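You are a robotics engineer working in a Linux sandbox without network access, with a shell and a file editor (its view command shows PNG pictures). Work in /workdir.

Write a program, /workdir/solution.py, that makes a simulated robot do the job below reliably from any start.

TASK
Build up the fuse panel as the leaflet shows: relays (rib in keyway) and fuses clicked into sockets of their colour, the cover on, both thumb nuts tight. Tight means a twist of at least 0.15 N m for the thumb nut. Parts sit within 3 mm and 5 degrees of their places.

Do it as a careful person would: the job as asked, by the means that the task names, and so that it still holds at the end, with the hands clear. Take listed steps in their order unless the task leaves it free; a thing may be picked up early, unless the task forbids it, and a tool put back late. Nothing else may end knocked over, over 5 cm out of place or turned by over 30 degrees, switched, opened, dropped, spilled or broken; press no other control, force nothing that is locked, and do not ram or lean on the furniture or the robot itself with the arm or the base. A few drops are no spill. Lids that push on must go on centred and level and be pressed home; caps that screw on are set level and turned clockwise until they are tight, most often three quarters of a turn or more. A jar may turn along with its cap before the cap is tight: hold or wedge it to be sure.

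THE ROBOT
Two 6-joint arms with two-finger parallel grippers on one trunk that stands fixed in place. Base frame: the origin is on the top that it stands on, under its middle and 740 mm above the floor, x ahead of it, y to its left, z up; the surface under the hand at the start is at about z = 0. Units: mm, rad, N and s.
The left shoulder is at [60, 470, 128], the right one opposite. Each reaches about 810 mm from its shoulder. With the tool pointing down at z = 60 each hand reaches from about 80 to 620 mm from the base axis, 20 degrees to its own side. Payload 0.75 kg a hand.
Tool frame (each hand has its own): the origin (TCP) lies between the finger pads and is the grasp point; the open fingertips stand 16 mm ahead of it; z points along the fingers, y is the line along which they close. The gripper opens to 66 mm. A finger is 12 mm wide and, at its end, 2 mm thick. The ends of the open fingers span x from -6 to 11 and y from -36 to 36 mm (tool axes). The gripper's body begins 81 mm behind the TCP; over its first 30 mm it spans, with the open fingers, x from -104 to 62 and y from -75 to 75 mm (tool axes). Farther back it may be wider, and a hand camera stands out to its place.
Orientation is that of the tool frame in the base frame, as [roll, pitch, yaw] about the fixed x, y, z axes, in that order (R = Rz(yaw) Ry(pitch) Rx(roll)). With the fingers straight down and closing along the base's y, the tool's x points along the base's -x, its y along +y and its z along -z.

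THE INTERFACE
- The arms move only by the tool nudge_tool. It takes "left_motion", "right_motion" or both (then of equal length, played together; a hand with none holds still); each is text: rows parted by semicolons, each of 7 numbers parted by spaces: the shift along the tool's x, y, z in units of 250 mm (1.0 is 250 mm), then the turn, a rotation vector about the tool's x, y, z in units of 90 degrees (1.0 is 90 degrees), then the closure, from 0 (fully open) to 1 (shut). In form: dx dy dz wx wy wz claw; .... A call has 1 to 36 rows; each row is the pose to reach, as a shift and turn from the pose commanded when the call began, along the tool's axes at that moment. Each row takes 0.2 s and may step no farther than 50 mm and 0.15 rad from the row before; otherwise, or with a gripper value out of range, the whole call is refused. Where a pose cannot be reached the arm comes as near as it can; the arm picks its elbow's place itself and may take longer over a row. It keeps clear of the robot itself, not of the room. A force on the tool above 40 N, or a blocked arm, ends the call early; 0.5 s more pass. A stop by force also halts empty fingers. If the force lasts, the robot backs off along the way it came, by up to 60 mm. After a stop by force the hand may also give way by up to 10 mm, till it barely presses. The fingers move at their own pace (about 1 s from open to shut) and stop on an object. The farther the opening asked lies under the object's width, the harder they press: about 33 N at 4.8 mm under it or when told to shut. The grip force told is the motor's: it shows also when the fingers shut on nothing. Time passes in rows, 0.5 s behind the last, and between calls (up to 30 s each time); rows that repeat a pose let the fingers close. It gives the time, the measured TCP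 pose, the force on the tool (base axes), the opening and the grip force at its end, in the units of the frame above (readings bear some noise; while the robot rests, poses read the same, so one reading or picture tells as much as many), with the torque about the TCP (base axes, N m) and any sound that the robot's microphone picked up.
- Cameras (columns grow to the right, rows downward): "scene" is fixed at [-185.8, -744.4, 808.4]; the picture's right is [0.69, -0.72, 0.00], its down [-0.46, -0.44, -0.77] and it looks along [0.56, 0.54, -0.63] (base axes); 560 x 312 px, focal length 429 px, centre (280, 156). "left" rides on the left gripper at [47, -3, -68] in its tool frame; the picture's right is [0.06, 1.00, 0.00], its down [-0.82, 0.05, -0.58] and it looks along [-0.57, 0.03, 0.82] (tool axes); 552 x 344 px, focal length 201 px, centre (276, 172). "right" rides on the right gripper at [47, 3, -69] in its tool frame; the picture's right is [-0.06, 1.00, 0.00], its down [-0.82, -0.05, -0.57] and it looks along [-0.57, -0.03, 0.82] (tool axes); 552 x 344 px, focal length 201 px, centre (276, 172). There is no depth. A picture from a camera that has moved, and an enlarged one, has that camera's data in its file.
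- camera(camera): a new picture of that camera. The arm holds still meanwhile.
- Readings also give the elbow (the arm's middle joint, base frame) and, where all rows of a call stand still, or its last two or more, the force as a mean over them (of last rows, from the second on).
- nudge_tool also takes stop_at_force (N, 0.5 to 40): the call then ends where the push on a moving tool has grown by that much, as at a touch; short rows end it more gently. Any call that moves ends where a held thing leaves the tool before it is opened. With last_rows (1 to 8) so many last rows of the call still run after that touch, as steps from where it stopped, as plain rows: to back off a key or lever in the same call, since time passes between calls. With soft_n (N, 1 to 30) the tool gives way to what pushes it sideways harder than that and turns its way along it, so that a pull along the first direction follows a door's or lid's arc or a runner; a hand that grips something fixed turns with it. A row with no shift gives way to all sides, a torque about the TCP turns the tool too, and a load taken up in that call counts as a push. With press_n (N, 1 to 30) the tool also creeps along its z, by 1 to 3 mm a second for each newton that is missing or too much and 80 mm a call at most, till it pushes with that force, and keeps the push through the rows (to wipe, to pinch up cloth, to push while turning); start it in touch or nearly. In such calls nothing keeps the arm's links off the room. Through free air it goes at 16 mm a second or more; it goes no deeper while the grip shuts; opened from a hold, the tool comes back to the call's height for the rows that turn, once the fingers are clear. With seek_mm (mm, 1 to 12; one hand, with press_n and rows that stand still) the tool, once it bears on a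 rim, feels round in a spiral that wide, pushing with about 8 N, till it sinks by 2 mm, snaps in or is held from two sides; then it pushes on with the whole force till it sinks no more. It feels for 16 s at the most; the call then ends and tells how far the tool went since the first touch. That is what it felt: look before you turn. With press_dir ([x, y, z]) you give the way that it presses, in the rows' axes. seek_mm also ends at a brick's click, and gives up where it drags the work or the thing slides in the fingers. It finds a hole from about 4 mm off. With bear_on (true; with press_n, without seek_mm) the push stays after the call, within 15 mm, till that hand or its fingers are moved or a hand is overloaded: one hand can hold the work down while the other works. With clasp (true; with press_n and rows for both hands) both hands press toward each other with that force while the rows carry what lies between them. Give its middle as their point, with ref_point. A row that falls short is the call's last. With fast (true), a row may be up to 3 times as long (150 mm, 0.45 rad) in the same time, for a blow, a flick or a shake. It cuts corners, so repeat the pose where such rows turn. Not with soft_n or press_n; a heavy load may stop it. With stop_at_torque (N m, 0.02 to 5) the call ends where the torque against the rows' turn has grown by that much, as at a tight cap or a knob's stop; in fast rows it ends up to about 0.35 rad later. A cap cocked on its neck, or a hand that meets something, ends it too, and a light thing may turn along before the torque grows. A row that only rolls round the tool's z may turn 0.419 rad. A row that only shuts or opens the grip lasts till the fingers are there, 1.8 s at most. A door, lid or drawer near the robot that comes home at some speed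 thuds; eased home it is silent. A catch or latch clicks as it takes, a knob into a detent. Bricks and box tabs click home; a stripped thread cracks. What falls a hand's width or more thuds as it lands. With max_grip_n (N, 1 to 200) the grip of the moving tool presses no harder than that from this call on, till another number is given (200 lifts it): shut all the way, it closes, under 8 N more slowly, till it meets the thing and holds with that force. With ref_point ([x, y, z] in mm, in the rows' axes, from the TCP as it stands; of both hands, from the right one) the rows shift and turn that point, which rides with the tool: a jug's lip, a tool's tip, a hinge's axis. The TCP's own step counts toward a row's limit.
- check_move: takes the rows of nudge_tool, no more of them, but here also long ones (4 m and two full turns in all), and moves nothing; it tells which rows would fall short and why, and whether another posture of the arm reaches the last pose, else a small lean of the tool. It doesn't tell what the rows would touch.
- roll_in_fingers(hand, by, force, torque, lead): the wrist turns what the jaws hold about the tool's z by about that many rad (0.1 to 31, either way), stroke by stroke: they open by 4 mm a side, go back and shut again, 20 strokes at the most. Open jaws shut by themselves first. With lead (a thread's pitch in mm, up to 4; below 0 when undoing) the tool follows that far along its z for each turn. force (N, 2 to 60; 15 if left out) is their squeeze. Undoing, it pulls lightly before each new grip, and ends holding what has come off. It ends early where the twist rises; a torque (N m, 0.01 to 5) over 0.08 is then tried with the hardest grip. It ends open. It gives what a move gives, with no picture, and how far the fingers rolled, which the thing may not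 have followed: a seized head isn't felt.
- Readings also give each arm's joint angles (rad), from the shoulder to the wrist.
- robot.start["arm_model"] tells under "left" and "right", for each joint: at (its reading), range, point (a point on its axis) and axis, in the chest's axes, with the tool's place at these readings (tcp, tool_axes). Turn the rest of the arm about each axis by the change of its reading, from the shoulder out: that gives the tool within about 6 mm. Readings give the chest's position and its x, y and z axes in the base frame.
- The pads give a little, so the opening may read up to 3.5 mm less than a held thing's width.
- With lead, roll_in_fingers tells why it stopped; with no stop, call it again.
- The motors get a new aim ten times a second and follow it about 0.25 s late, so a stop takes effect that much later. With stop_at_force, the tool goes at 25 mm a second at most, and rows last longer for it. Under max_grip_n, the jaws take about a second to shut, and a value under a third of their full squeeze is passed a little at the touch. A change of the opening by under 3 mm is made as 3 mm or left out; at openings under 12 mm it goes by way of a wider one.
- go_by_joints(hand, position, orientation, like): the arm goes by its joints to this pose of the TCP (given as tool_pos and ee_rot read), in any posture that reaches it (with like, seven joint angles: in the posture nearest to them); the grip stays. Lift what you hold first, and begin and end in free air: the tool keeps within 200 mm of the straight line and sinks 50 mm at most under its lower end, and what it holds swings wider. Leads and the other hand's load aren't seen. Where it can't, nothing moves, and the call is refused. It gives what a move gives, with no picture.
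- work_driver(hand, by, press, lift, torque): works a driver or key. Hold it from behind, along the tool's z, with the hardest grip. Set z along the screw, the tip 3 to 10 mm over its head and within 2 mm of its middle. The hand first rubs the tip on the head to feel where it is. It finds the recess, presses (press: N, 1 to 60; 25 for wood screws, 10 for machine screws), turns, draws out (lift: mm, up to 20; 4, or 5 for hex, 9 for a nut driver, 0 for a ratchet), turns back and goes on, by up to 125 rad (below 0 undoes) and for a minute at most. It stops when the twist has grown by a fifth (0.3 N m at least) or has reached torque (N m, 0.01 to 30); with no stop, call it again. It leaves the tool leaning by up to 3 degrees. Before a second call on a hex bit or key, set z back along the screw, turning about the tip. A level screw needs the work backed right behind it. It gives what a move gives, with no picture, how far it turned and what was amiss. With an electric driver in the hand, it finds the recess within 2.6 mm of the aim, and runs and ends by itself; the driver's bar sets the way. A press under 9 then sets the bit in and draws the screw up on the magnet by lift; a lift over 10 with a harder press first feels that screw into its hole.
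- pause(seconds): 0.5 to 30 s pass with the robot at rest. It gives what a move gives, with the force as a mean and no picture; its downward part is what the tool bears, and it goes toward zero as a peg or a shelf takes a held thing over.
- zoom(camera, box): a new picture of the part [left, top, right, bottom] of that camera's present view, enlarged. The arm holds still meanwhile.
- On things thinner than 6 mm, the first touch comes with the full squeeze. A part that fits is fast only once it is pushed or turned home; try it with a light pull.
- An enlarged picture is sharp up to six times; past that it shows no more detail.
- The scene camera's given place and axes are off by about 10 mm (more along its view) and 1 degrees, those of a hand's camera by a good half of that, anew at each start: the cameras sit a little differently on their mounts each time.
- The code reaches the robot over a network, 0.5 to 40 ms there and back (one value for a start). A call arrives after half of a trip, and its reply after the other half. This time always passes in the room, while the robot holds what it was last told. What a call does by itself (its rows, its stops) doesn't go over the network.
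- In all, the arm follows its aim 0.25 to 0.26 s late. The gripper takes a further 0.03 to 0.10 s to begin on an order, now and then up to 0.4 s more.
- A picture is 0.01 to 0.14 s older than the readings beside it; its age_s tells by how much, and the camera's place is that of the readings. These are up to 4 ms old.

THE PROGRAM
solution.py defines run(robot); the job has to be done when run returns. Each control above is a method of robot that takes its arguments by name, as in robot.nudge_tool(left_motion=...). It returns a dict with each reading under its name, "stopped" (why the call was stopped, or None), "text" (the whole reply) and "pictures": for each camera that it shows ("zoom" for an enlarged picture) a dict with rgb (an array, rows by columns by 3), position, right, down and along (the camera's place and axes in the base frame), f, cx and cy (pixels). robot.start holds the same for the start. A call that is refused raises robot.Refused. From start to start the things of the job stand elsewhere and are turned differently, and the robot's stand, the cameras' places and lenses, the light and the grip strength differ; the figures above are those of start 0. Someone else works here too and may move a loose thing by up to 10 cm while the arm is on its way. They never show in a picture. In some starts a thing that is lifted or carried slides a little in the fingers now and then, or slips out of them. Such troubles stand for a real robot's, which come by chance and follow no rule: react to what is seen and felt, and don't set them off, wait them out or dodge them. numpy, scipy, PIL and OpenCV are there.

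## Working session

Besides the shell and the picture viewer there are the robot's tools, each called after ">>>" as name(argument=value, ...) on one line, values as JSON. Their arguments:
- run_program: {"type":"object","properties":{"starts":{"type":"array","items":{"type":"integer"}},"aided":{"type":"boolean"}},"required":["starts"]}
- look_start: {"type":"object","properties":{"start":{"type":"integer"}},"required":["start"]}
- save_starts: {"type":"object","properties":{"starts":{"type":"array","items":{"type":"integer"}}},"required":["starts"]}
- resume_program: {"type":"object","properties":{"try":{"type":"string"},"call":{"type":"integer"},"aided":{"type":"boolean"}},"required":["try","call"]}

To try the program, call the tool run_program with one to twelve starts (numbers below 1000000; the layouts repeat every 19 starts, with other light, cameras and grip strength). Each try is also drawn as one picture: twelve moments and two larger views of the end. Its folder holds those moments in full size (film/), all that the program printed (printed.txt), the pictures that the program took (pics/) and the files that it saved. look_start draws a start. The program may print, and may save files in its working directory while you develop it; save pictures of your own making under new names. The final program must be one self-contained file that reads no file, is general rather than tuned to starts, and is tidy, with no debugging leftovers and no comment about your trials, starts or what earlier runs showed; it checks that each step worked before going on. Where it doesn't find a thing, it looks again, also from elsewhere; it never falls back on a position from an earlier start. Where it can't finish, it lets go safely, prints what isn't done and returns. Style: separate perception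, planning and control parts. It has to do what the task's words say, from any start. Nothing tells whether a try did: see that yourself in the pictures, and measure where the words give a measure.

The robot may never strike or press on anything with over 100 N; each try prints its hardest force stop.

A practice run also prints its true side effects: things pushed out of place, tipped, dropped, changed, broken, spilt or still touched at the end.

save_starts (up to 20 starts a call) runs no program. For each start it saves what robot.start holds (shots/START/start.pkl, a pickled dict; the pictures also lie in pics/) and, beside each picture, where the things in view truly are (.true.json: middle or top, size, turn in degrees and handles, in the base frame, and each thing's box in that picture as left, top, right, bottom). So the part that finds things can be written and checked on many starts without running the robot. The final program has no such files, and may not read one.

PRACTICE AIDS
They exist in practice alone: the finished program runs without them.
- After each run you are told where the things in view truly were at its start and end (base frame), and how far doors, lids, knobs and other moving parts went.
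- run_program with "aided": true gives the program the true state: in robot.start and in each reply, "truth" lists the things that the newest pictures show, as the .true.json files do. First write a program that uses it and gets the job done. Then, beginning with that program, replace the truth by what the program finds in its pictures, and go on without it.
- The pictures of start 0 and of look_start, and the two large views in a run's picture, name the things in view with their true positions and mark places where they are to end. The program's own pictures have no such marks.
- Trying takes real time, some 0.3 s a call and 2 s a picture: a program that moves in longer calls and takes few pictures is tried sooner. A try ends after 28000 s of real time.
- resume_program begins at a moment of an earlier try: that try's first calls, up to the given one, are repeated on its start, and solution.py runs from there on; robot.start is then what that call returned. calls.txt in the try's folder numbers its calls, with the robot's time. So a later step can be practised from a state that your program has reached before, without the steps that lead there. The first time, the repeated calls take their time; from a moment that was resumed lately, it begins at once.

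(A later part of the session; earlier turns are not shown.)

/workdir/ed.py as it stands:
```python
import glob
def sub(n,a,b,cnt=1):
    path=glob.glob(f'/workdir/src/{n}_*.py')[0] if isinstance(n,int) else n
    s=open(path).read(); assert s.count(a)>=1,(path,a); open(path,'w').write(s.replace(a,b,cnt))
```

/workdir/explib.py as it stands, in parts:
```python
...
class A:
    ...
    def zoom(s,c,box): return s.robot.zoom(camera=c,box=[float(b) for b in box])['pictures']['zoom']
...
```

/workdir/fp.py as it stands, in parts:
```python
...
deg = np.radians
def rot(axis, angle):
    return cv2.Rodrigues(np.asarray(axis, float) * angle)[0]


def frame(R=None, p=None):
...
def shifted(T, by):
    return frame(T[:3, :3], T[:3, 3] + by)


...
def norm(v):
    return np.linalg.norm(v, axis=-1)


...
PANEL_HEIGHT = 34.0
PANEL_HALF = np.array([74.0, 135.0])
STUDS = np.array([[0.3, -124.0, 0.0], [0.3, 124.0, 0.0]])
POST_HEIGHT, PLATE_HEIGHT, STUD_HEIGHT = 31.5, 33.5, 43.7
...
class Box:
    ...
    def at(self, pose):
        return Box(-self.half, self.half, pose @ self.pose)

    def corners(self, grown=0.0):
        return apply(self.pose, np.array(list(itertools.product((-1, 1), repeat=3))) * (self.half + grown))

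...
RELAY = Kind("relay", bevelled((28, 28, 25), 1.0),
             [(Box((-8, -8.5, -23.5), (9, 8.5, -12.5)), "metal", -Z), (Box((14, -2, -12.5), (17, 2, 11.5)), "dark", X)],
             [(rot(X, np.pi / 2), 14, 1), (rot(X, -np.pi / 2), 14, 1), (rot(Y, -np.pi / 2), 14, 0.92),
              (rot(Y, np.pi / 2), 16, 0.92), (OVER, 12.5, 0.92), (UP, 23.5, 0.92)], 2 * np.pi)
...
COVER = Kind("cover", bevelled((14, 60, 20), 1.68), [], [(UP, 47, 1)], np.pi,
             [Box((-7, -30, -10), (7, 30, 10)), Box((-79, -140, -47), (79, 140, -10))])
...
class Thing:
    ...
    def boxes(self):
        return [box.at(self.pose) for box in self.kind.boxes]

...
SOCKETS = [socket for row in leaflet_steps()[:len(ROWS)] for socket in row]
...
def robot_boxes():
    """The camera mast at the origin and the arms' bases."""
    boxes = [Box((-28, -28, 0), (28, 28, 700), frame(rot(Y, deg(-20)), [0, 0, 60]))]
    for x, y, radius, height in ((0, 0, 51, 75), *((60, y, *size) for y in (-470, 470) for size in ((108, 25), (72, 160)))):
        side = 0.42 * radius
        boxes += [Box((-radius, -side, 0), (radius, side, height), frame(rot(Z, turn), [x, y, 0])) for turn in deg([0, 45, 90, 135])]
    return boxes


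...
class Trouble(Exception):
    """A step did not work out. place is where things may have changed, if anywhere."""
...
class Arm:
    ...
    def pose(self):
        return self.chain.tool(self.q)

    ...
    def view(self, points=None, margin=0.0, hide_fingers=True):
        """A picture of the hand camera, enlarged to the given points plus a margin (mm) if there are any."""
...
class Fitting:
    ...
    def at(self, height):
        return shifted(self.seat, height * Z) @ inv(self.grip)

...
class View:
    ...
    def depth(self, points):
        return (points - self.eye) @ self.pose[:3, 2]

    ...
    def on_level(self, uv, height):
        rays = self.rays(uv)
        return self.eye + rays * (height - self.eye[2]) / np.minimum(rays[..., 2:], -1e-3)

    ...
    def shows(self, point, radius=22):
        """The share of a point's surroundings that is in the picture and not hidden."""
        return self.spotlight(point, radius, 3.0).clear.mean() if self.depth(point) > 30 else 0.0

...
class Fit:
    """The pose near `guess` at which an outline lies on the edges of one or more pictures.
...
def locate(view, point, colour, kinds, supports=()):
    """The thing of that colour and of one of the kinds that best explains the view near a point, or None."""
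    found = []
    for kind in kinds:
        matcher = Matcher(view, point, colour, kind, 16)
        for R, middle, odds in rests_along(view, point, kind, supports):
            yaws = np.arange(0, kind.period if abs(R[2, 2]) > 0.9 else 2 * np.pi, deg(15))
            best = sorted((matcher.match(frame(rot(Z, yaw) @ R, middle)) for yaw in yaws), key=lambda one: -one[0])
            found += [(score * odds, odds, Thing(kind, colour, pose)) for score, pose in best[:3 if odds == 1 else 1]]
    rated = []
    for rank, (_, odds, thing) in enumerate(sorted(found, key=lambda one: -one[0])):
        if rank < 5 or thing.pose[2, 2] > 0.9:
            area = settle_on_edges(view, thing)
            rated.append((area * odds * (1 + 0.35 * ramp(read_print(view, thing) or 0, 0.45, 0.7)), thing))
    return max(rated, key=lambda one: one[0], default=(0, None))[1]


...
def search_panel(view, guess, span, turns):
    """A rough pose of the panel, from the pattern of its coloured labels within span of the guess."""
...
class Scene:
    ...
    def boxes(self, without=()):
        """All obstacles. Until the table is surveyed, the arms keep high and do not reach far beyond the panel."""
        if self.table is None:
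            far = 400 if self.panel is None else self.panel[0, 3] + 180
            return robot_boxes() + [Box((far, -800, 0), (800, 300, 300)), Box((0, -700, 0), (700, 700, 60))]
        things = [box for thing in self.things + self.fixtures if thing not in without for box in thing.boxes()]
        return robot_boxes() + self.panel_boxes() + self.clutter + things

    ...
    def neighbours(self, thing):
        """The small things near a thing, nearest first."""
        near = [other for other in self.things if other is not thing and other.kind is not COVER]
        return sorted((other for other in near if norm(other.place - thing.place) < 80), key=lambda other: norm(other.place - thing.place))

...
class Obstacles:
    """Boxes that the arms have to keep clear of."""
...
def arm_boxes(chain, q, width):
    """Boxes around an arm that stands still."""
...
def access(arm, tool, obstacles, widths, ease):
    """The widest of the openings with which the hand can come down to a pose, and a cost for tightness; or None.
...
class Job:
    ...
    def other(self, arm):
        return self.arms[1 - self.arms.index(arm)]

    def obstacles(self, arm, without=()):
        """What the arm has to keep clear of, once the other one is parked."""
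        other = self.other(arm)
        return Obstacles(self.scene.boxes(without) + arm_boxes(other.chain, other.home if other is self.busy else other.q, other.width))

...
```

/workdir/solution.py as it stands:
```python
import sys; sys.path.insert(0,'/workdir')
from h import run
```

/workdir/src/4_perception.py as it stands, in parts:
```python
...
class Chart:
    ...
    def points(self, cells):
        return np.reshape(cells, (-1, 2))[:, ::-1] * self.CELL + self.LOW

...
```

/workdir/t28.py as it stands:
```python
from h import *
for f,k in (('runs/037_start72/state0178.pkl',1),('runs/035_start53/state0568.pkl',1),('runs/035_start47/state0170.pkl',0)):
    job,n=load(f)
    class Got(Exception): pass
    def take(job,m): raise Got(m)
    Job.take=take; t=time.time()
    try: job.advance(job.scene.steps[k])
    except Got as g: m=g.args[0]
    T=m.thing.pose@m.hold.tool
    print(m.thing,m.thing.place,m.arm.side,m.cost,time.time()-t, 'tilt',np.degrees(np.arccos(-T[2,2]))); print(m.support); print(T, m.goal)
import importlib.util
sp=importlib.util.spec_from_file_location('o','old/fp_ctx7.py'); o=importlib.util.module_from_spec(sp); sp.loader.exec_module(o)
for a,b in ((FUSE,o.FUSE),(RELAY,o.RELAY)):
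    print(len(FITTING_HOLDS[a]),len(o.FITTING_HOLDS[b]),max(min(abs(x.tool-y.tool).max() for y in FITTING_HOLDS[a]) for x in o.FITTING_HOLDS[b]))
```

```bash
cd /workdir; sed -n 380,722p src/4_perception.py
```

```text
    rated = []
    for rank, (_, odds, thing) in enumerate(sorted(found, key=lambda one: -one[0])):
        if rank < 5 or thing.pose[2, 2] > 0.9:
            area = settle_on_edges(view, thing)
            rated.append((area * odds * (1 + 0.35 * ramp(read_print(view, thing) or 0, 0.45, 0.7)), thing))
    return max(rated, key=lambda one: one[0], default=(0, None))[1]


def find_again(view, thing):
    """The thing as a close view shows it, near where it was and turned much the same; or None.

    Glare lowers the score, but a thing that has gone scores below zero. A part that shows well
    also tells its height by its size, and a relay tells by its print where its rib is.
    """
    again = Thing(thing.kind, thing.colour, Matcher(view, thing.place, thing.colour, thing.kind, 14).match(thing.pose)[1])
    settle_on_edges(view, again)
    distance, angle = gap(again.pose, thing.pose)
    if again.score < 0 or distance > (13 if again.score > 0.5 else 5) or angle > deg(15 if again.score > 0.5 else 5):
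        return None
    if again.score > 0.65 and thing.kind in (FUSE, RELAY):
        spot = view.spotlight(again.place, thing.kind.radius + 12, 0.2)
        fit = fit_thing([spot], again, level_prior(again.pose, 10, 0.003), (1.5, 1, 0.6))
        if fit.share > 0.7 and gap(fit.pose, again.pose)[0] < 10:
            again.pose = between(again.pose, fit.pose, 0.8)
    legible = read_print(view, again)
    return again if legible is None or legible > 0.6 else None


def blobs(view, colour, height, table):
    """Patches of a colour that could be things on the table: how good the view of each is, and its point."""
    scale = view.f / (view.eye[2] - height)
    mask = np.uint8(patches(view.rgb, colour, scale) * view.clear > 0.5)
    mask = cv2.morphologyEx(mask, cv2.MORPH_OPEN, disc(scale * (10 if colour == "white" else 6)))
    _, _, stats, centres = cv2.connectedComponentsWithStats(mask)
    for area, uv in zip(stats[1:, cv2.CC_STAT_AREA], centres[1:]):
        point = view.on_level(uv, height)
        area *= (view.depth(point) / view.f) ** 2 * view.depth(point) / norm(point - view.eye)
        if 110 < area < 4000 and cv2.pointPolygonTest(table, point[:2], True) > 12:
            steep = (view.eye[2] - height) / norm(point - view.eye)
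            yield steep + view.shows(point, 30) + min(area, 500) / 2000, point


def find_things(views, colour, kinds, table, supports=()):
    """All things of a colour and of the given kinds that the views show within the table's outline."""
    found, misses = [], []
    height = kinds[0].rests[0][1] + 4
    candidates = [(quality, point, view) for view in views for quality, point in blobs(view, colour, height, table)]
    for _, point, view in sorted(candidates, key=lambda one: -one[0]):
        for _ in range(3):
            rest = view.without([corners for thing in found for corners in thing.hulls(3)])
            spot = rest.spotlight(point, 32, 1.0)
            left = (likeness(spot.rgb, colour) * spot.clear).sum()
            known = any(norm(thing.place - point) < 25 for thing in found)
            if left < (330 if known else 100) or sum(norm(miss - point) < 15 for miss in misses) > 1:
                break
            thing = locate(rest, point, colour, kinds, supports)
            if thing is None or thing.score < 0.45 or any(norm(thing.place - other.place) < 18 for other in found):
                misses.append(point)
                break
            found.append(thing)
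    return found


# ---- a thing in the fingers

@functools.cache
def creases(kind):
    """Points along the edges of a body and its blades: place, direction, and the normals of the two faces."""
    rows = []
    for corners in [kind.body] + [box.corners() for box, _, _ in kind.trimmings if kind is FUSE]:
        hull = ConvexHull(corners)
        for one, others in enumerate(hull.neighbors):
            for other in others[others > one]:
                normals = hull.equations[[one, other], :3]
                a, b = corners[np.intersect1d(hull.simplices[one], hull.simplices[other])]
                count = round(norm(b - a) / 2) * (normals[0] @ normals[1] < 0.9)
                rows += [(a + (b - a) * (k + 0.5) / count, (b - a) / norm(b - a), *normals) for k in range(count)]
    return tuple(np.array(column, np.float32) for column in zip(*rows))


def lasting_edges(views):
    """Thin edges that all the views have in common, upright ones and level ones; strong ones count 1."""
    maps = []
    for upright in (1, 0):
        smooth = [cv2.GaussianBlur(np.log(view.rgb + 12), (0, 0), 2.5 - 1.3 * upright, sigmaY=1.2 + 0.6 * upright)
                  for view in views]
        slope = np.min([norm(cv2.Sobel(image, -1, upright, 1 - upright)) / 8 for image in smooth], 0)
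        crest = slope >= cv2.dilate(slope, np.ones((3 - 2 * upright, 1 + 2 * upright)))
        maps.append(crest * slope ** 2 / (slope ** 2 + 0.013 ** 2))
    return maps


class HandFit:
    """The pose in the tool's frame at which a held thing shows, and the share of its edges that fit there.

    The views are of the same part of the picture, with the hand in different places, so the
    background drops out. The thing may have slid along the pads and swung about the closing line.
    """

    # Blur (mm), candidates kept, then steps and their numbers: swing (degrees), across, sideways, along the sight.
    SEARCH = ((0.5, 6, (4, 0.7, 0.8, 3), (8, 14, 2, 1)), (0.3, 3, (1.5, 0.3, 0.3, 1), (2, 2, 2, 2)),
              (0.18, 1, (0.6, 0.12, 0.15, 0.4), (2, 2, 1, 2)))

    def __init__(self, views, load):
        self.load, self.lens = load, copy.copy(views[-1])
        self.lens.pose = inv(self.lens.tool) @ self.lens.pose
        sight = (load.place - self.lens.eye) * [1, 0, 1]
        self.axes = np.array([np.cross(Y, sight) / norm(sight), Y, sight / norm(sight)])
        edges, scale = lasting_edges(views), self.lens.f / self.lens.depth(load.place)
        coloured = cv2.blur(np.mean([likeness(view.rgb, load.colour, 0.5) for view in views], 0), (5, 5))
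        self.coloured = 0.4 + 0.6 * ramp(cv2.dilate(coloured, np.ones((int(2 * scale) | 1,) * 2)), 0.1, 0.6)
        best = [(0.0, 0.0, 0.0, np.zeros(3))]
        for blur, keep, steps, counts in self.SEARCH:
            self.edges = [np.minimum(cv2.GaussianBlur(one, (0, 0), blur * scale) * 2.5 * blur * scale, 1) for one in edges]
            swings, *lines = [np.arange(-n, n + 1) * step for step, n in zip(steps, counts)]
            grid = np.stack(np.meshgrid(*lines), -1).reshape(-1, 3)
            found = [self.best_shift(swing + by, shift + grid) for _, _, swing, shift in best for by in deg(swings)]
            best = sorted(found, key=lambda one: -one[0])[:keep]
        _, self.share, swing, shift = best[0]
        self.pose = frame(rot(Y, swing) @ load.pose[:3, :3], load.place + shift @ self.axes)

    def best_shift(self, swing, shifts):
        """The best of the shifts for the thing swung by an angle: merit, share, swing and shift."""
        points, tangents, *normals = creases(self.load.kind)
        R, places = rot(Y, swing) @ self.load.pose[:3, :3], self.load.place + shifts @ self.axes
        toward = ((self.lens.eye - places) @ R)[:, None].astype(np.float32) - points
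        half = self.load.kind.size / 2 - 0.3
        ends = np.array([(side * half - points) / (toward + 1e-6) for side in (-1, 1)])
        enters, leaves = ends.min(0).max(-1), ends.max(0).min(-1)
        seen = np.logical_or(*((toward * normal).sum(-1) > 0 for normal in normals)) & ((enters > leaves) | (leaves < 0.02))
        weight = seen * norm(np.cross(toward, tangents)) / norm(toward)
        uv = self.lens.pixels(places[:, None] + points @ R.T)
        found = np.where(abs(tangents @ R[1]) > 0.7, sample(self.edges[1], uv), sample(self.edges[0], uv))
        found *= np.where((abs(points) < half + 0.4).all(1), sample(self.coloured, uv), 0.7)
        odd = np.minimum(norm(shifts / [3, 0.8, 1.5]) ** 2 + (swing / deg(4)) ** 2, 9 + norm(shifts / [6, 0.8, 3]) ** 2)
        merit = ((found - 0.35) * weight).sum(1) - odd / 2
        k = merit.argmax()
        return merit[k], found[k] @ weight[k] / weight[k].sum(), swing, shifts[k]


# ---- big things, found by where they cover the table

class Chart:
    """What the views tell of each cell of the table top: whether one saw it bare, and how white it looked."""

    CELL, LOW, HIGH = 3.0, np.array([-60, -800]), np.array([840, 720])

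    def __init__(self, views):
        axes = [np.arange(low, high, self.CELL) for low, high in zip(self.LOW, self.HIGH)]
        grid = np.stack(np.meshgrid(*axes, [0], indexing="ij"), -1)[:, :, 0]
        self.bare, self.white, count = (np.zeros(grid.shape[:2], np.float32) for _ in range(3))
        for view in views:
            uv = view.pixels(grid)
            seen = np.float32(sample(view.clear, uv) * view.holds(uv) * (view.depth(grid) > 30))
            rgb = cv2.blur(view.rgb, (3, 3))
            bare = cv2.morphologyEx(likeness(rgb, "table"), cv2.MORPH_OPEN, np.ones((7, 7)))
            self.bare = np.maximum(self.bare, seen * sample(bare, uv))
            self.white += seen * sample(likeness(rgb, "white"), uv)
            count += seen
        self.white /= np.maximum(count, 1)
        self.seen = count > 0.5

    def cells(self, points):
        """Points as columns and rows for OpenCV."""
        return np.round((points[:, 1::-1] - self.LOW[::-1]) / self.CELL).astype(np.int32)

    def points(self, cells):
        return np.reshape(cells, (-1, 2))[:, ::-1] * self.CELL + self.LOW

    def table(self):
        """The outline of the table top."""
        bare = cv2.morphologyEx(np.uint8(self.bare > 0.6), cv2.MORPH_OPEN, np.ones((5, 5)))
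        _, labels, stats, _ = cv2.connectedComponentsWithStats(bare)
        large = stats[:, cv2.CC_STAT_AREA] > 0.2 * stats[1:, cv2.CC_STAT_AREA].max()
        return np.float32(self.points(cv2.convexHull(cv2.findNonZero(np.uint8(large[labels] * bare)))))

    def search(self, kind, turns):
        """The white thing whose footprint best covers the table, with bare table around it."""
        half, best = int(kind.radius / self.CELL) + 8, (-np.inf, None)
        maps = np.dstack([self.white - self.bare, self.bare])
        maps = cv2.copyMakeBorder(maps, half, half, half, half, cv2.BORDER_CONSTANT)
        offsets = np.stack(np.mgrid[-half:half + 1, -half:half + 1], -1) * self.CELL
        for turn in turns:
            beyond = (abs(offsets @ rot(Z, turn)[:2, :2]) - kind.size[:2] / 2).max(-1)
            inside, around = (beyond < 0) & (beyond > -24), (beyond > 0) & (beyond < 15)
            weights = np.float32(np.dstack([inside / inside.sum(), around / around.sum()]))
            _, score, _, cell = cv2.minMaxLoc(cv2.matchTemplate(maps, weights, cv2.TM_CCORR))
            if score > best[0]:
                best = score, frame(rot(Z, turn), [*self.points(cell)[0], kind.rests[0][1]])
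        return Thing(kind, "white", best[1], best[0])

    def explain(self, corners):
        """Strike out the cells under a convex solid."""
        for layer in (self.white, self.seen.view(np.uint8)):
            cv2.fillConvexPoly(layer, cv2.convexHull(self.cells(corners)), 0)

    def clutter(self, table):
        """Tall boxes over the patches of the table that are covered by something unknown."""
        covered = cv2.fillConvexPoly(np.zeros(self.seen.shape, np.uint8), self.cells(table), 1)
        covered = cv2.morphologyEx(covered * self.seen * (self.bare < 0.3), cv2.MORPH_OPEN, np.ones((11, 11)))
        patches = [self.points(c) for c in cv2.findContours(covered, cv2.RETR_EXTERNAL, cv2.CHAIN_APPROX_SIMPLE)[0]]
        return [Box((*patch.min(0) - 10, 0), (*patch.max(0) + 10, 260)) for patch in patches]


def fit_footprint(views, thing):
    """The pose at which a big thing's outline parts it from the bare table."""
    skin = np.vstack([box.skin(30) for box in thing.boxes()])
    near = [view for view in views if (view.holds(view.pixels(skin)) & (view.depth(skin) > 30)).any()]
    layers = [(view, cv2.GaussianBlur(1 - likeness(view.rgb, "table"), (0, 0), 1.0)) for view in near]
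    if not layers:
        return thing.pose
    prior = level_prior(thing.pose, 0.01, 1e-4) + np.diag([0.3, 0.3, 0, 0, 0, 3e4])
    return Fit(layers, silhouette(thing.kind.body, 6), thing.pose, (8, 5, 3), prior, 0.3).pose


# ---- the panel

def label_outline():
    rows = []
    for socket in SOCKETS:
        a, b = socket.label_half
        for side in (-1, 1):
            rows += [(socket.label + [side * a, u * b, 0], Y, side * X) for u in np.linspace(-0.85, 0.85, 8)]
            rows += [(socket.label + [u * a, side * b, 0], X, side * Y) for u in np.linspace(-0.6, 0.6, 4)]
    return tuple(np.array(column) for column in zip(*rows))


LABEL_OUTLINE = label_outline()


def search_panel(view, guess, span, turns):
    """A rough pose of the panel, from the pattern of its coloured labels within span of the guess."""
    cell, sockets = 2.0, SOCKETS
    half = np.array([160, 160]) + span
    grid = np.stack(np.meshgrid(*[np.arange(-h, h + 1, cell) for h in half], [0], indexing="ij"), -1)[:, :, 0]
    uv = view.pixels(apply(guess, grid))
    flat = sample(view.rgb, uv) * view.holds(uv)[..., None]
    maps = {}
    for colour in {socket.colour for socket in sockets}:
        patch = cv2.blur(likeness(flat, colour), (13, 4))
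        maps[colour] = patch - np.maximum(np.roll(patch, 6, 0), np.roll(patch, -6, 0))
    labels, n = np.array([socket.label for socket in sockets]), int(span / cell)
    best, cells = -np.inf, None
    for turn, scale in itertools.product(turns, (0.85, 0.92, 1.0, 1.08, 1.16)):
        index = np.round((scale * (labels @ rot(Z, turn).T)[:, :2] + half) / cell).astype(int)
        score = sum(maps[s.colour][i - n:i + n + 1, j - n:j + n + 1] for (i, j), s in zip(index, sockets))
        if score.max() > best:
            best, cells = score.max(), index + np.unravel_index(score.argmax(), score.shape) - n
    model, seen = [], []
    for (i, j), socket in zip(cells, sockets):
        window = np.s_[max(i - 4, 0):i + 5, max(j - 6, 0):j + 7]
        patch = maps[socket.colour][window]
        if patch.max() > 0.2:
            weight = np.clip(patch - 0.7 * patch.max(), 0, None)[..., None]
            model.append(socket.label)
            seen.append(view.pixels(apply(guess, (weight * grid[window]).sum((0, 1)) / weight.sum())))
    if len(model) < 6:
        return None
    model, seen = np.array(model), np.array(seen)
    size = view.depth(guess[:3, 3]) / view.f

    def miss(v):
        off = (view.pixels(apply(guess @ twist(v), model)) - seen) * size
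        return np.r_[off.ravel(), v * [0.005, 0.005, 0.1, 15, 15, 3]]

    start = np.r_[(cells * cell - half - labels[:, :2]).mean(0), 0, 0, 0, 0]
    return guess @ twist(least_squares(miss, start, loss="soft_l1").x)


def fit_labels(views, guess, reaches, prior=np.eye(6) * 1e-4):
    layers = [(view, np.minimum(2 * view.rgb.max(2) - view.rgb.min(2), 255)) for view in views]
    return Fit(layers, lambda view, pose: LABEL_OUTLINE, guess, reaches, prior, 25)


def fingertip_outline(width):
    """The edges of both fingertips that stand out in the hand camera's picture."""
    upper, lower = np.array([8.16, width / 2 + 0.2, 16.0]), np.array([-2.0, width / 2 + 0.3, 16.07])
    outer, inner = np.array([0.207, 0.421, -1]), np.array([-0.419, 0.133, -1])
    rows = [(upper + 1.75 * Y + back * outer, outer, X) for back in range(2, 19, 2)]
    rows += [(lower + back * inner, inner, -Y) for back in range(2, 19, 2)]
    rows += [(upper + share * (lower - upper), X, -Y) for share in np.linspace(0.2, 0.8, 6)]
    return tuple(np.vstack([column, np.array(column) * [1, -1, 1]]) for column in zip(*rows))


def fit_fingertips(view):
    """Where the tool's frame shows in a view of the open fingers."""
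    outline, image = fingertip_outline(view.width), -np.sqrt(view.rgb.mean(2))
    prior = np.diag([0.003] * 3 + [1e4] * 3)
    fits = [Fit([(view, image)], lambda view, pose: outline, view.tool @ frame(p=np.array(shift)), (6, 4, 2, 1, 0.6), prior, 1.0)
            for shift in [(0, 0, 0), (-6, 0, 8), (6, 0, -8), (-10, 0, 15), (0, 7, 0), (0, -7, 0), (6, 0, 4), (-6, 0, -4)]]
    return max(fits, key=lambda fit: fit.matched)


class Calibration:
    """Solves for both arms' joint offsets and camera mounts, and the panel's place.

    It is fed with fits of the panel's labels and of the fingertips.
    """

    SPREAD = np.r_[[0.04] * 6, [7.0] * 3, [0.012] * 3]
    NOISE = np.diag(np.r_[[0.3] * 3, [0.0015] * 3] ** 2)

    def __init__(self, arms):
        self.arms, self.records = list(arms), []
        self.place, self.has_panel = np.zeros(3), False

    @property
    def panel(self):
        return frame(rot(Z, self.place[2]), [self.place[0], self.place[1], PANEL_HEIGHT])

    def add(self, arm, view, fit, of_panel=True):
        if of_panel and not self.has_panel:
            self.place = np.r_[fit.pose[:2, 3], np.arctan2(fit.pose[1, 0], fit.pose[0, 0])]
            self.has_panel = True
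        spread = 8 * np.linalg.inv(fit.information + np.eye(6) * 1e-4) + self.NOISE
        self.records.append((arm, view.read, inv(view.pose) @ fit.pose, np.linalg.inv(spread), of_panel))
        for patience in (3000, 300, 30, 12):
            self.improve(patience)

    def improve(self, patience):
        """One Gauss-Newton step; records that miss by much more than patience (chi square) count little."""
        state = np.r_[self.place, *[np.r_[arm.offsets, arm.mount_error] for arm in self.arms]]
        prior = np.r_[0, 0, 0, np.tile(self.SPREAD ** -2, len(self.arms))]
        normal, pull = np.diag(prior + 1e-9), prior * state
        for arm, read, seen, information, of_panel in self.records:
            points, axes, tool = arm.chain.links(read + arm.offsets)
            camera = tool @ arm.mount @ twist(arm.mount_error)
            target = self.panel if of_panel else tool
            miss = untwist(inv(camera @ seen) @ target)
            own, R, origin = camera[:3, :3].T, target[:3, :3], target[:3, 3]
            J = np.zeros((len(state), 6))
            first = 3 + 12 * self.arms.index(arm)
            if of_panel:
                J[0, :3], J[1, :3], J[2, 3:] = X, Y, Z
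                J[first:first + 6] = -np.c_[np.cross(axes, origin - points), axes]
            J[first + 6:first + 12] = -np.vstack([np.c_[own, 0 * own], np.c_[np.cross(own, origin - camera[:3, 3]), own]])
            J = np.c_[J[:, :3] @ R, J[:, 3:] @ R]
            weight = information / (1 + miss @ information @ miss / patience)
            normal, pull = normal + J @ weight @ J.T, pull + J @ weight @ miss
        state -= np.linalg.solve(normal, pull)
        self.place = state[:3]
        for k, arm in enumerate(self.arms):
            arm.offsets, arm.mount_error = state[3 + 12 * k:9 + 12 * k], state[9 + 12 * k:15 + 12 * k]
```

```bash
cd /workdir; cat > tmp/e.py <<'EOF'
from ed import sub
sub(3,'''    def call(self, control, **arguments):
        """Use one of the robot's controls, and take note of its readings."""
        try:
            self.reading = control(**arguments)
        except self.robot.Refused as refusal:
            raise Trouble(f"the robot refused a move ({refusal})") from None
        if''','''    def ask(self, control, **arguments):
        try:
            return control(**arguments)
        except self.robot.Refused as refusal:
            raise Trouble(f"the robot refused a call ({refusal})") from None

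    def call(self, control, **arguments):
        """Use one of the robot's controls, and take note of its readings."""
        self.reading = self.ask(control, **arguments)
        if''')
sub(3,'''self.robot.zoom(camera=self.side, box=[float(v) for v in box])["pictures"]["zoom"]''','''self.ask(self.robot.zoom, camera=self.side, box=[float(v) for v in box])["pictures"]["zoom"]''')
sub(3,'if risen > 26:','if risen > 28:')
sub(8,'''        """Carry out an action; after a trouble, get the hand clear and note where things may have changed."""
        while True:
            try:
                return action(*arguments)
            except Trouble as trouble:
                print(f"Trouble: {trouble}.")
                self.troubles += 1
                if trouble.place is not None:
''','''        """Carry out an action; after a trouble, get the hand clear and note where things may have changed.

        A picture from which nothing can be reckoned counts as a trouble too.
        """
        while True:
            try:
                return action(*arguments)
            except (Trouble, ValueError, cv2.error) as trouble:
                print(f"Trouble: {trouble}.")
                self.troubles += 1
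                if getattr(trouble, "place", None) is not None:
''')
EOF
PYTHONPATH=. python3 tmp/e.py; python3 build.py; cat build.py
python3 - <<'EOF'
import ast,re,collections
s=open('/workdir/fp.py').read(); t=ast.parse(s)
words=collections.Counter(re.findall(r'[A-Za-z_]\w*',s))
for n in ast.walk(t):
    if isinstance(n,(ast.FunctionDef,ast.ClassDef)) and words[n.name]<2: print('unused def',n.name)
    if isinstance(n,ast.Name) and isinstance(n.ctx,ast.Store) and words[n.id]<2: print('unused var',n.id,n.lineno)
    if isinstance(n,ast.Attribute) and isinstance(n.ctx,ast.Store) and words[n.attr]<2: print('unused attr',n.attr,n.lineno)
    if isinstance(n,ast.FunctionDef):
        used={m.id for m in ast.walk(n) if isinstance(m,ast.Name) and isinstance(m.ctx,ast.Load)}
        for a in n.args.args:
            if a.arg not in used and a.arg!='self': print('unused arg',n.name,a.arg)
        for m in ast.walk(n):
            if isinstance(m,ast.Name) and isinstance(m.ctx,ast.Store) and m.id not in used and m.id!='_': print('unused local',n.name,m.id)
print(max(map(len,s.splitlines())), sum(len(l)>125 for l in s.splitlines()), len(s.splitlines()))
EOF
grep -n "open(\|import \|print(" fp.py
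```

```text
import glob
open('/workdir/fp.py','w').write(''.join(open(f).read() for f in sorted(glob.glob('/workdir/src/[0-9]*.py'))))
unused def run
unused var PANEL_HALF 132
139 10 2423
6:import collections
7:import contextlib
8:import copy
9:import functools
10:import itertools
12:import cv2
13:import numpy as np
14:from scipy.optimize import least_squares
15:from scipy.spatial import ConvexHull
16:from scipy.spatial.transform import Rotation
1041:def relay_print():
1051:RELAY_PRINT = relay_print()
1054:def read_print(view, thing):
1096:            rated.append((area * odds * (1 + 0.35 * ramp(read_print(view, thing) or 0, 0.45, 0.7)), thing))
1116:    legible = read_print(view, again)
1296:def fit_footprint(views, thing):
1475:                fixture.pose = fit_footprint(views, fixture)
1541:            rack.pose = fit_footprint(views, rack)
1914:    def into_the_open(self):
1929:        return detour or self.into_the_open()
2226:                if move := self.planner(other).into_the_open():
2390:                print(f"Trouble: {trouble}.")
2414:        print("Not done: " + "; ".join(left) + "." if left else "The fuse panel is built up.")
```

```bash
cd /workdir; cat > tmp/e.py <<'EOF'
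from ed import sub
sub(2,'PANEL_HALF = np.array([74.0, 135.0])\n','')
sub(4,'    cell, sockets = 2.0, SOCKETS\n','    cell = 2.0\n')
s=open('src/4_perception.py').read()
s=s.replace('for socket in sockets','for socket in SOCKETS').replace('zip(index, sockets)','zip(index, SOCKETS)').replace('zip(cells, sockets)','zip(cells, SOCKETS)')
s=s.replace('''    patches = [self.points(c)''','''    blots = [self.points(c)''').replace('260)) for patch in patches]','260)) for patch in blots]')
open('src/4_perception.py','w').write(s)
EOF
PYTHONPATH=. python3 tmp/e.py; python3 build.py; grep -n "sockets" src/4_perception.py; awk 'length>125{print FILENAME":"FNR": "$0}' src/*.py; sed -n '/def draw_out/,/def lay/p' src/8_job.py
```

```text
src/2_shapes.py:223:         boxes += [Box((-radius, -side, 0), (radius, side, height), frame(rot(Z, turn), [x, y, 0])) for turn in deg([0, 45, 90, 135])]
src/3_control.py:325:         """Come down over the seat, or else beside it by one of the strays, till a light push takes the load below a depth."""
src/4_perception.py:345:     if thing.kind is not RELAY or (view.eye - top) @ thing.pose[:3, 2] < 0.45 * norm(view.eye - top) or view.shows(top, 10) < 0.9:
src/4_perception.py:668:     fits = [Fit([(view, image)], lambda view, pose: outline, view.tool @ frame(p=np.array(shift)), (6, 4, 2, 1, 0.6), prior, 1.0)
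src/5_scene.py:66:         return sorted((other for other in near if norm(other.place - thing.place) < 80), key=lambda other: norm(other.place - thing.place))
src/6_planning.py:120:     pieces = [np.vstack([piece, piece * [1, -1, 1]]).reshape(-1, 3) for piece in (finger[:6], finger[5:9], finger[8:11], finger[10:])]
src/7_moves.py:86:     for heading, lean, aside in itertools.product(deg(np.arange(0, 360, 30)), deg([0, 12, -12, 27, -27, 45]), deg([0, 12, -12, 27, -27])):
src/7_moves.py:240:                 if all(access(arm, shifted(tool, share * shift), self.obstacles[arm], [0], 0.03) for share in (1, 0.75, 0.5, 0.25)):
src/8_job.py:31:         return Obstacles(self.scene.boxes(without) + arm_boxes(other.chain, other.home if other is self.busy else other.q, other.width))
src/8_job.py:79:             guess = search_panel(view, frame(p=view.on_level(view.size * [0.5, 0.2], PANEL_HEIGHT)), 200, deg(np.arange(-24, 25, 4)))
    def draw_out(self, arm, support):
        """Draw the load up out of a rack, in which it may sit tight, while the other hand holds the rack down."""
        helper = self.busy = self.other(arm)
        grasp = arm.pose
        try:
            helper.grip(0)
            self.hover(helper, support)
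            helper.line(shifted(support, -4 * Z), 8)
            helper.press(helper.pose, -30 * Z)
            if not arm.work_loose():
                raise Trouble(f"the {arm.load} is stuck in its rack", arm.pose[:3, 3])
        except Trouble:
            self.scene.failed_tools.append(grasp)
            arm.relax()
            arm.grip(45)
            raise
        finally:
            self.attempt(helper.rise, HOVER)
            self.attempt(self.park, helper)
            self.busy = arm

    def lay(self, arm, pose):
```

```bash
cd /workdir; cat > tmp/e.py <<'EOF'
from ed import sub
sub(2,'''        side = 0.42 * radius
        boxes += [Box((-radius, -side, 0), (radius, side, height), frame(rot(Z, turn), [x, y, 0])) for turn in deg([0, 45, 90, 135])]''',
'''        slab = Box((-radius, -0.42 * radius, 0), (radius, 0.42 * radius, height))
        boxes += [slab.at(frame(rot(Z, turn), [x, y, 0])) for turn in deg([0, 45, 90, 135])]''')
sub(3,'Come down over the seat, or else beside it by one of the strays, till a light push takes the load below a depth.','Come down over the seat, or beside it by one of the strays, till a light push sinks the load below a depth.')
sub(4,'''    if thing.kind is not RELAY or (view.eye - top) @ thing.pose[:3, 2] < 0.45 * norm(view.eye - top) or view.shows(top, 10) < 0.9:''',
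'''    facing = (view.eye - top) @ thing.pose[:3, 2] / norm(view.eye - top)
    if thing.kind is not RELAY or facing < 0.45 or view.shows(top, 10) < 0.9:''')
sub(4,'''    fits = [Fit([(view, image)], lambda view, pose: outline, view.tool @ frame(p=np.array(shift)), (6, 4, 2, 1, 0.6), prior, 1.0)
            for shift in [(0, 0, 0), (-6, 0, 8), (6, 0, -8), (-10, 0, 15), (0, 7, 0), (0, -7, 0), (6, 0, 4), (-6, 0, -4)]]
''','''    shifts = [(0, 0, 0), (-6, 0, 8), (6, 0, -8), (-10, 0, 15), (0, 7, 0), (0, -7, 0), (6, 0, 4), (-6, 0, -4)]
    fits = [Fit([(view, image)], lambda view, pose: outline, view.tool @ frame(p=shift), (6, 4, 2, 1, 0.6), prior, 1.0)
            for shift in shifts]
''')
sub(5,'''        near = [other for other in self.things if other is not thing and other.kind is not COVER]
        return sorted((other for other in near if norm(other.place - thing.place) < 80), key=lambda other: norm(other.place - thing.place))''',
'''        away = {other: norm(other.place - thing.place) for other in self.things if other.kind is not COVER}
        return sorted((other for other in away if other is not thing and away[other] < 80), key=away.get)''')
sub(6,'''    pieces = [np.vstack([piece, piece * [1, -1, 1]]).reshape(-1, 3) for piece in (finger[:6], finger[5:9], finger[8:11], finger[10:])]
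''','''    pieces = [np.vstack([piece, piece * [1, -1, 1]]).reshape(-1, 3)
              for piece in (finger[:6], finger[5:9], finger[8:11], finger[10:])]
''')
sub(7,'''    found = []
    for heading, lean, aside in itertools.product(deg(np.arange(0, 360, 30)), deg([0, 12, -12, 27, -27, 45]), deg([0, 12, -12, 27, -27])):''',
'''    found, leans = [], deg([0, 12, -12, 27, -27, 45])
    for heading, lean, aside in itertools.product(deg(np.arange(0, 360, 30)), leans, leans[:5]):''')
sub(7,'''                if all(access(arm, shifted(tool, share * shift), self.obstacles[arm], [0], 0.03) for share in (1, 0.75, 0.5, 0.25)):''',
'''                along = (shifted(tool, share * shift) for share in (1, 0.75, 0.5, 0.25))
                if all(access(arm, pose, self.obstacles[arm], [0], 0.03) for pose in along):''')
sub(8,'''        return Obstacles(self.scene.boxes(without) + arm_boxes(other.chain, other.home if other is self.busy else other.q, other.width))''',
'''        posture = other.home if other is self.busy else other.q
        return Obstacles(self.scene.boxes(without) + arm_boxes(other.chain, posture, other.width))''')
sub(8,'''            guess = search_panel(view, frame(p=view.on_level(view.size * [0.5, 0.2], PANEL_HEIGHT)), 200, deg(np.arange(-24, 25, 4)))''',
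'''            ahead = frame(p=view.on_level(view.size * [0.5, 0.2], PANEL_HEIGHT))
            guess = search_panel(view, ahead, 200, deg(np.arange(-24, 25, 4)))''')
EOF
PYTHONPATH=. python3 tmp/e.py; python3 build.py; awk 'length>125{print FILENAME":"FNR": "$0}' src/*.py; export OMP_NUM_THREADS=1 OPENBLAS_NUM_THREADS=1; python3 t28.py | grep -v "^ \|^\[" ; python3 - <<'EOF'
import importlib.util, numpy as np, fp
sp=importlib.util.spec_from_file_location('o','old/fp_ctx7.py'); o=importlib.util.module_from_spec(sp); sp.loader.exec_module(o)
print(max(abs(a.corners()-b.corners()).max() for a,b in zip(fp.robot_boxes(),o.robot_boxes())))
EOF
cp solution.py old/dev_wrapper.py; cp fp.py solution.py; cp fp.py old/fp_ctx9a.py; rm -rf runs/03[5-9]*/pics runs/04[01]*/pics
```

```text
green fuse [248.17 143.98  31.84] left 4.815562950429187 14.0265531539917 tilt 47.00624093564865
green fuse [248.18 143.32  31.84] left 4.964513460753812 13.56434416770935 tilt 40.00351289629175
purple relay [429.45 307.99  33.47] left 0.3956008240297676 6.640745639801025 tilt 15.033318186244509
None
44 44 0.0
44 44 0.0
0.0
```

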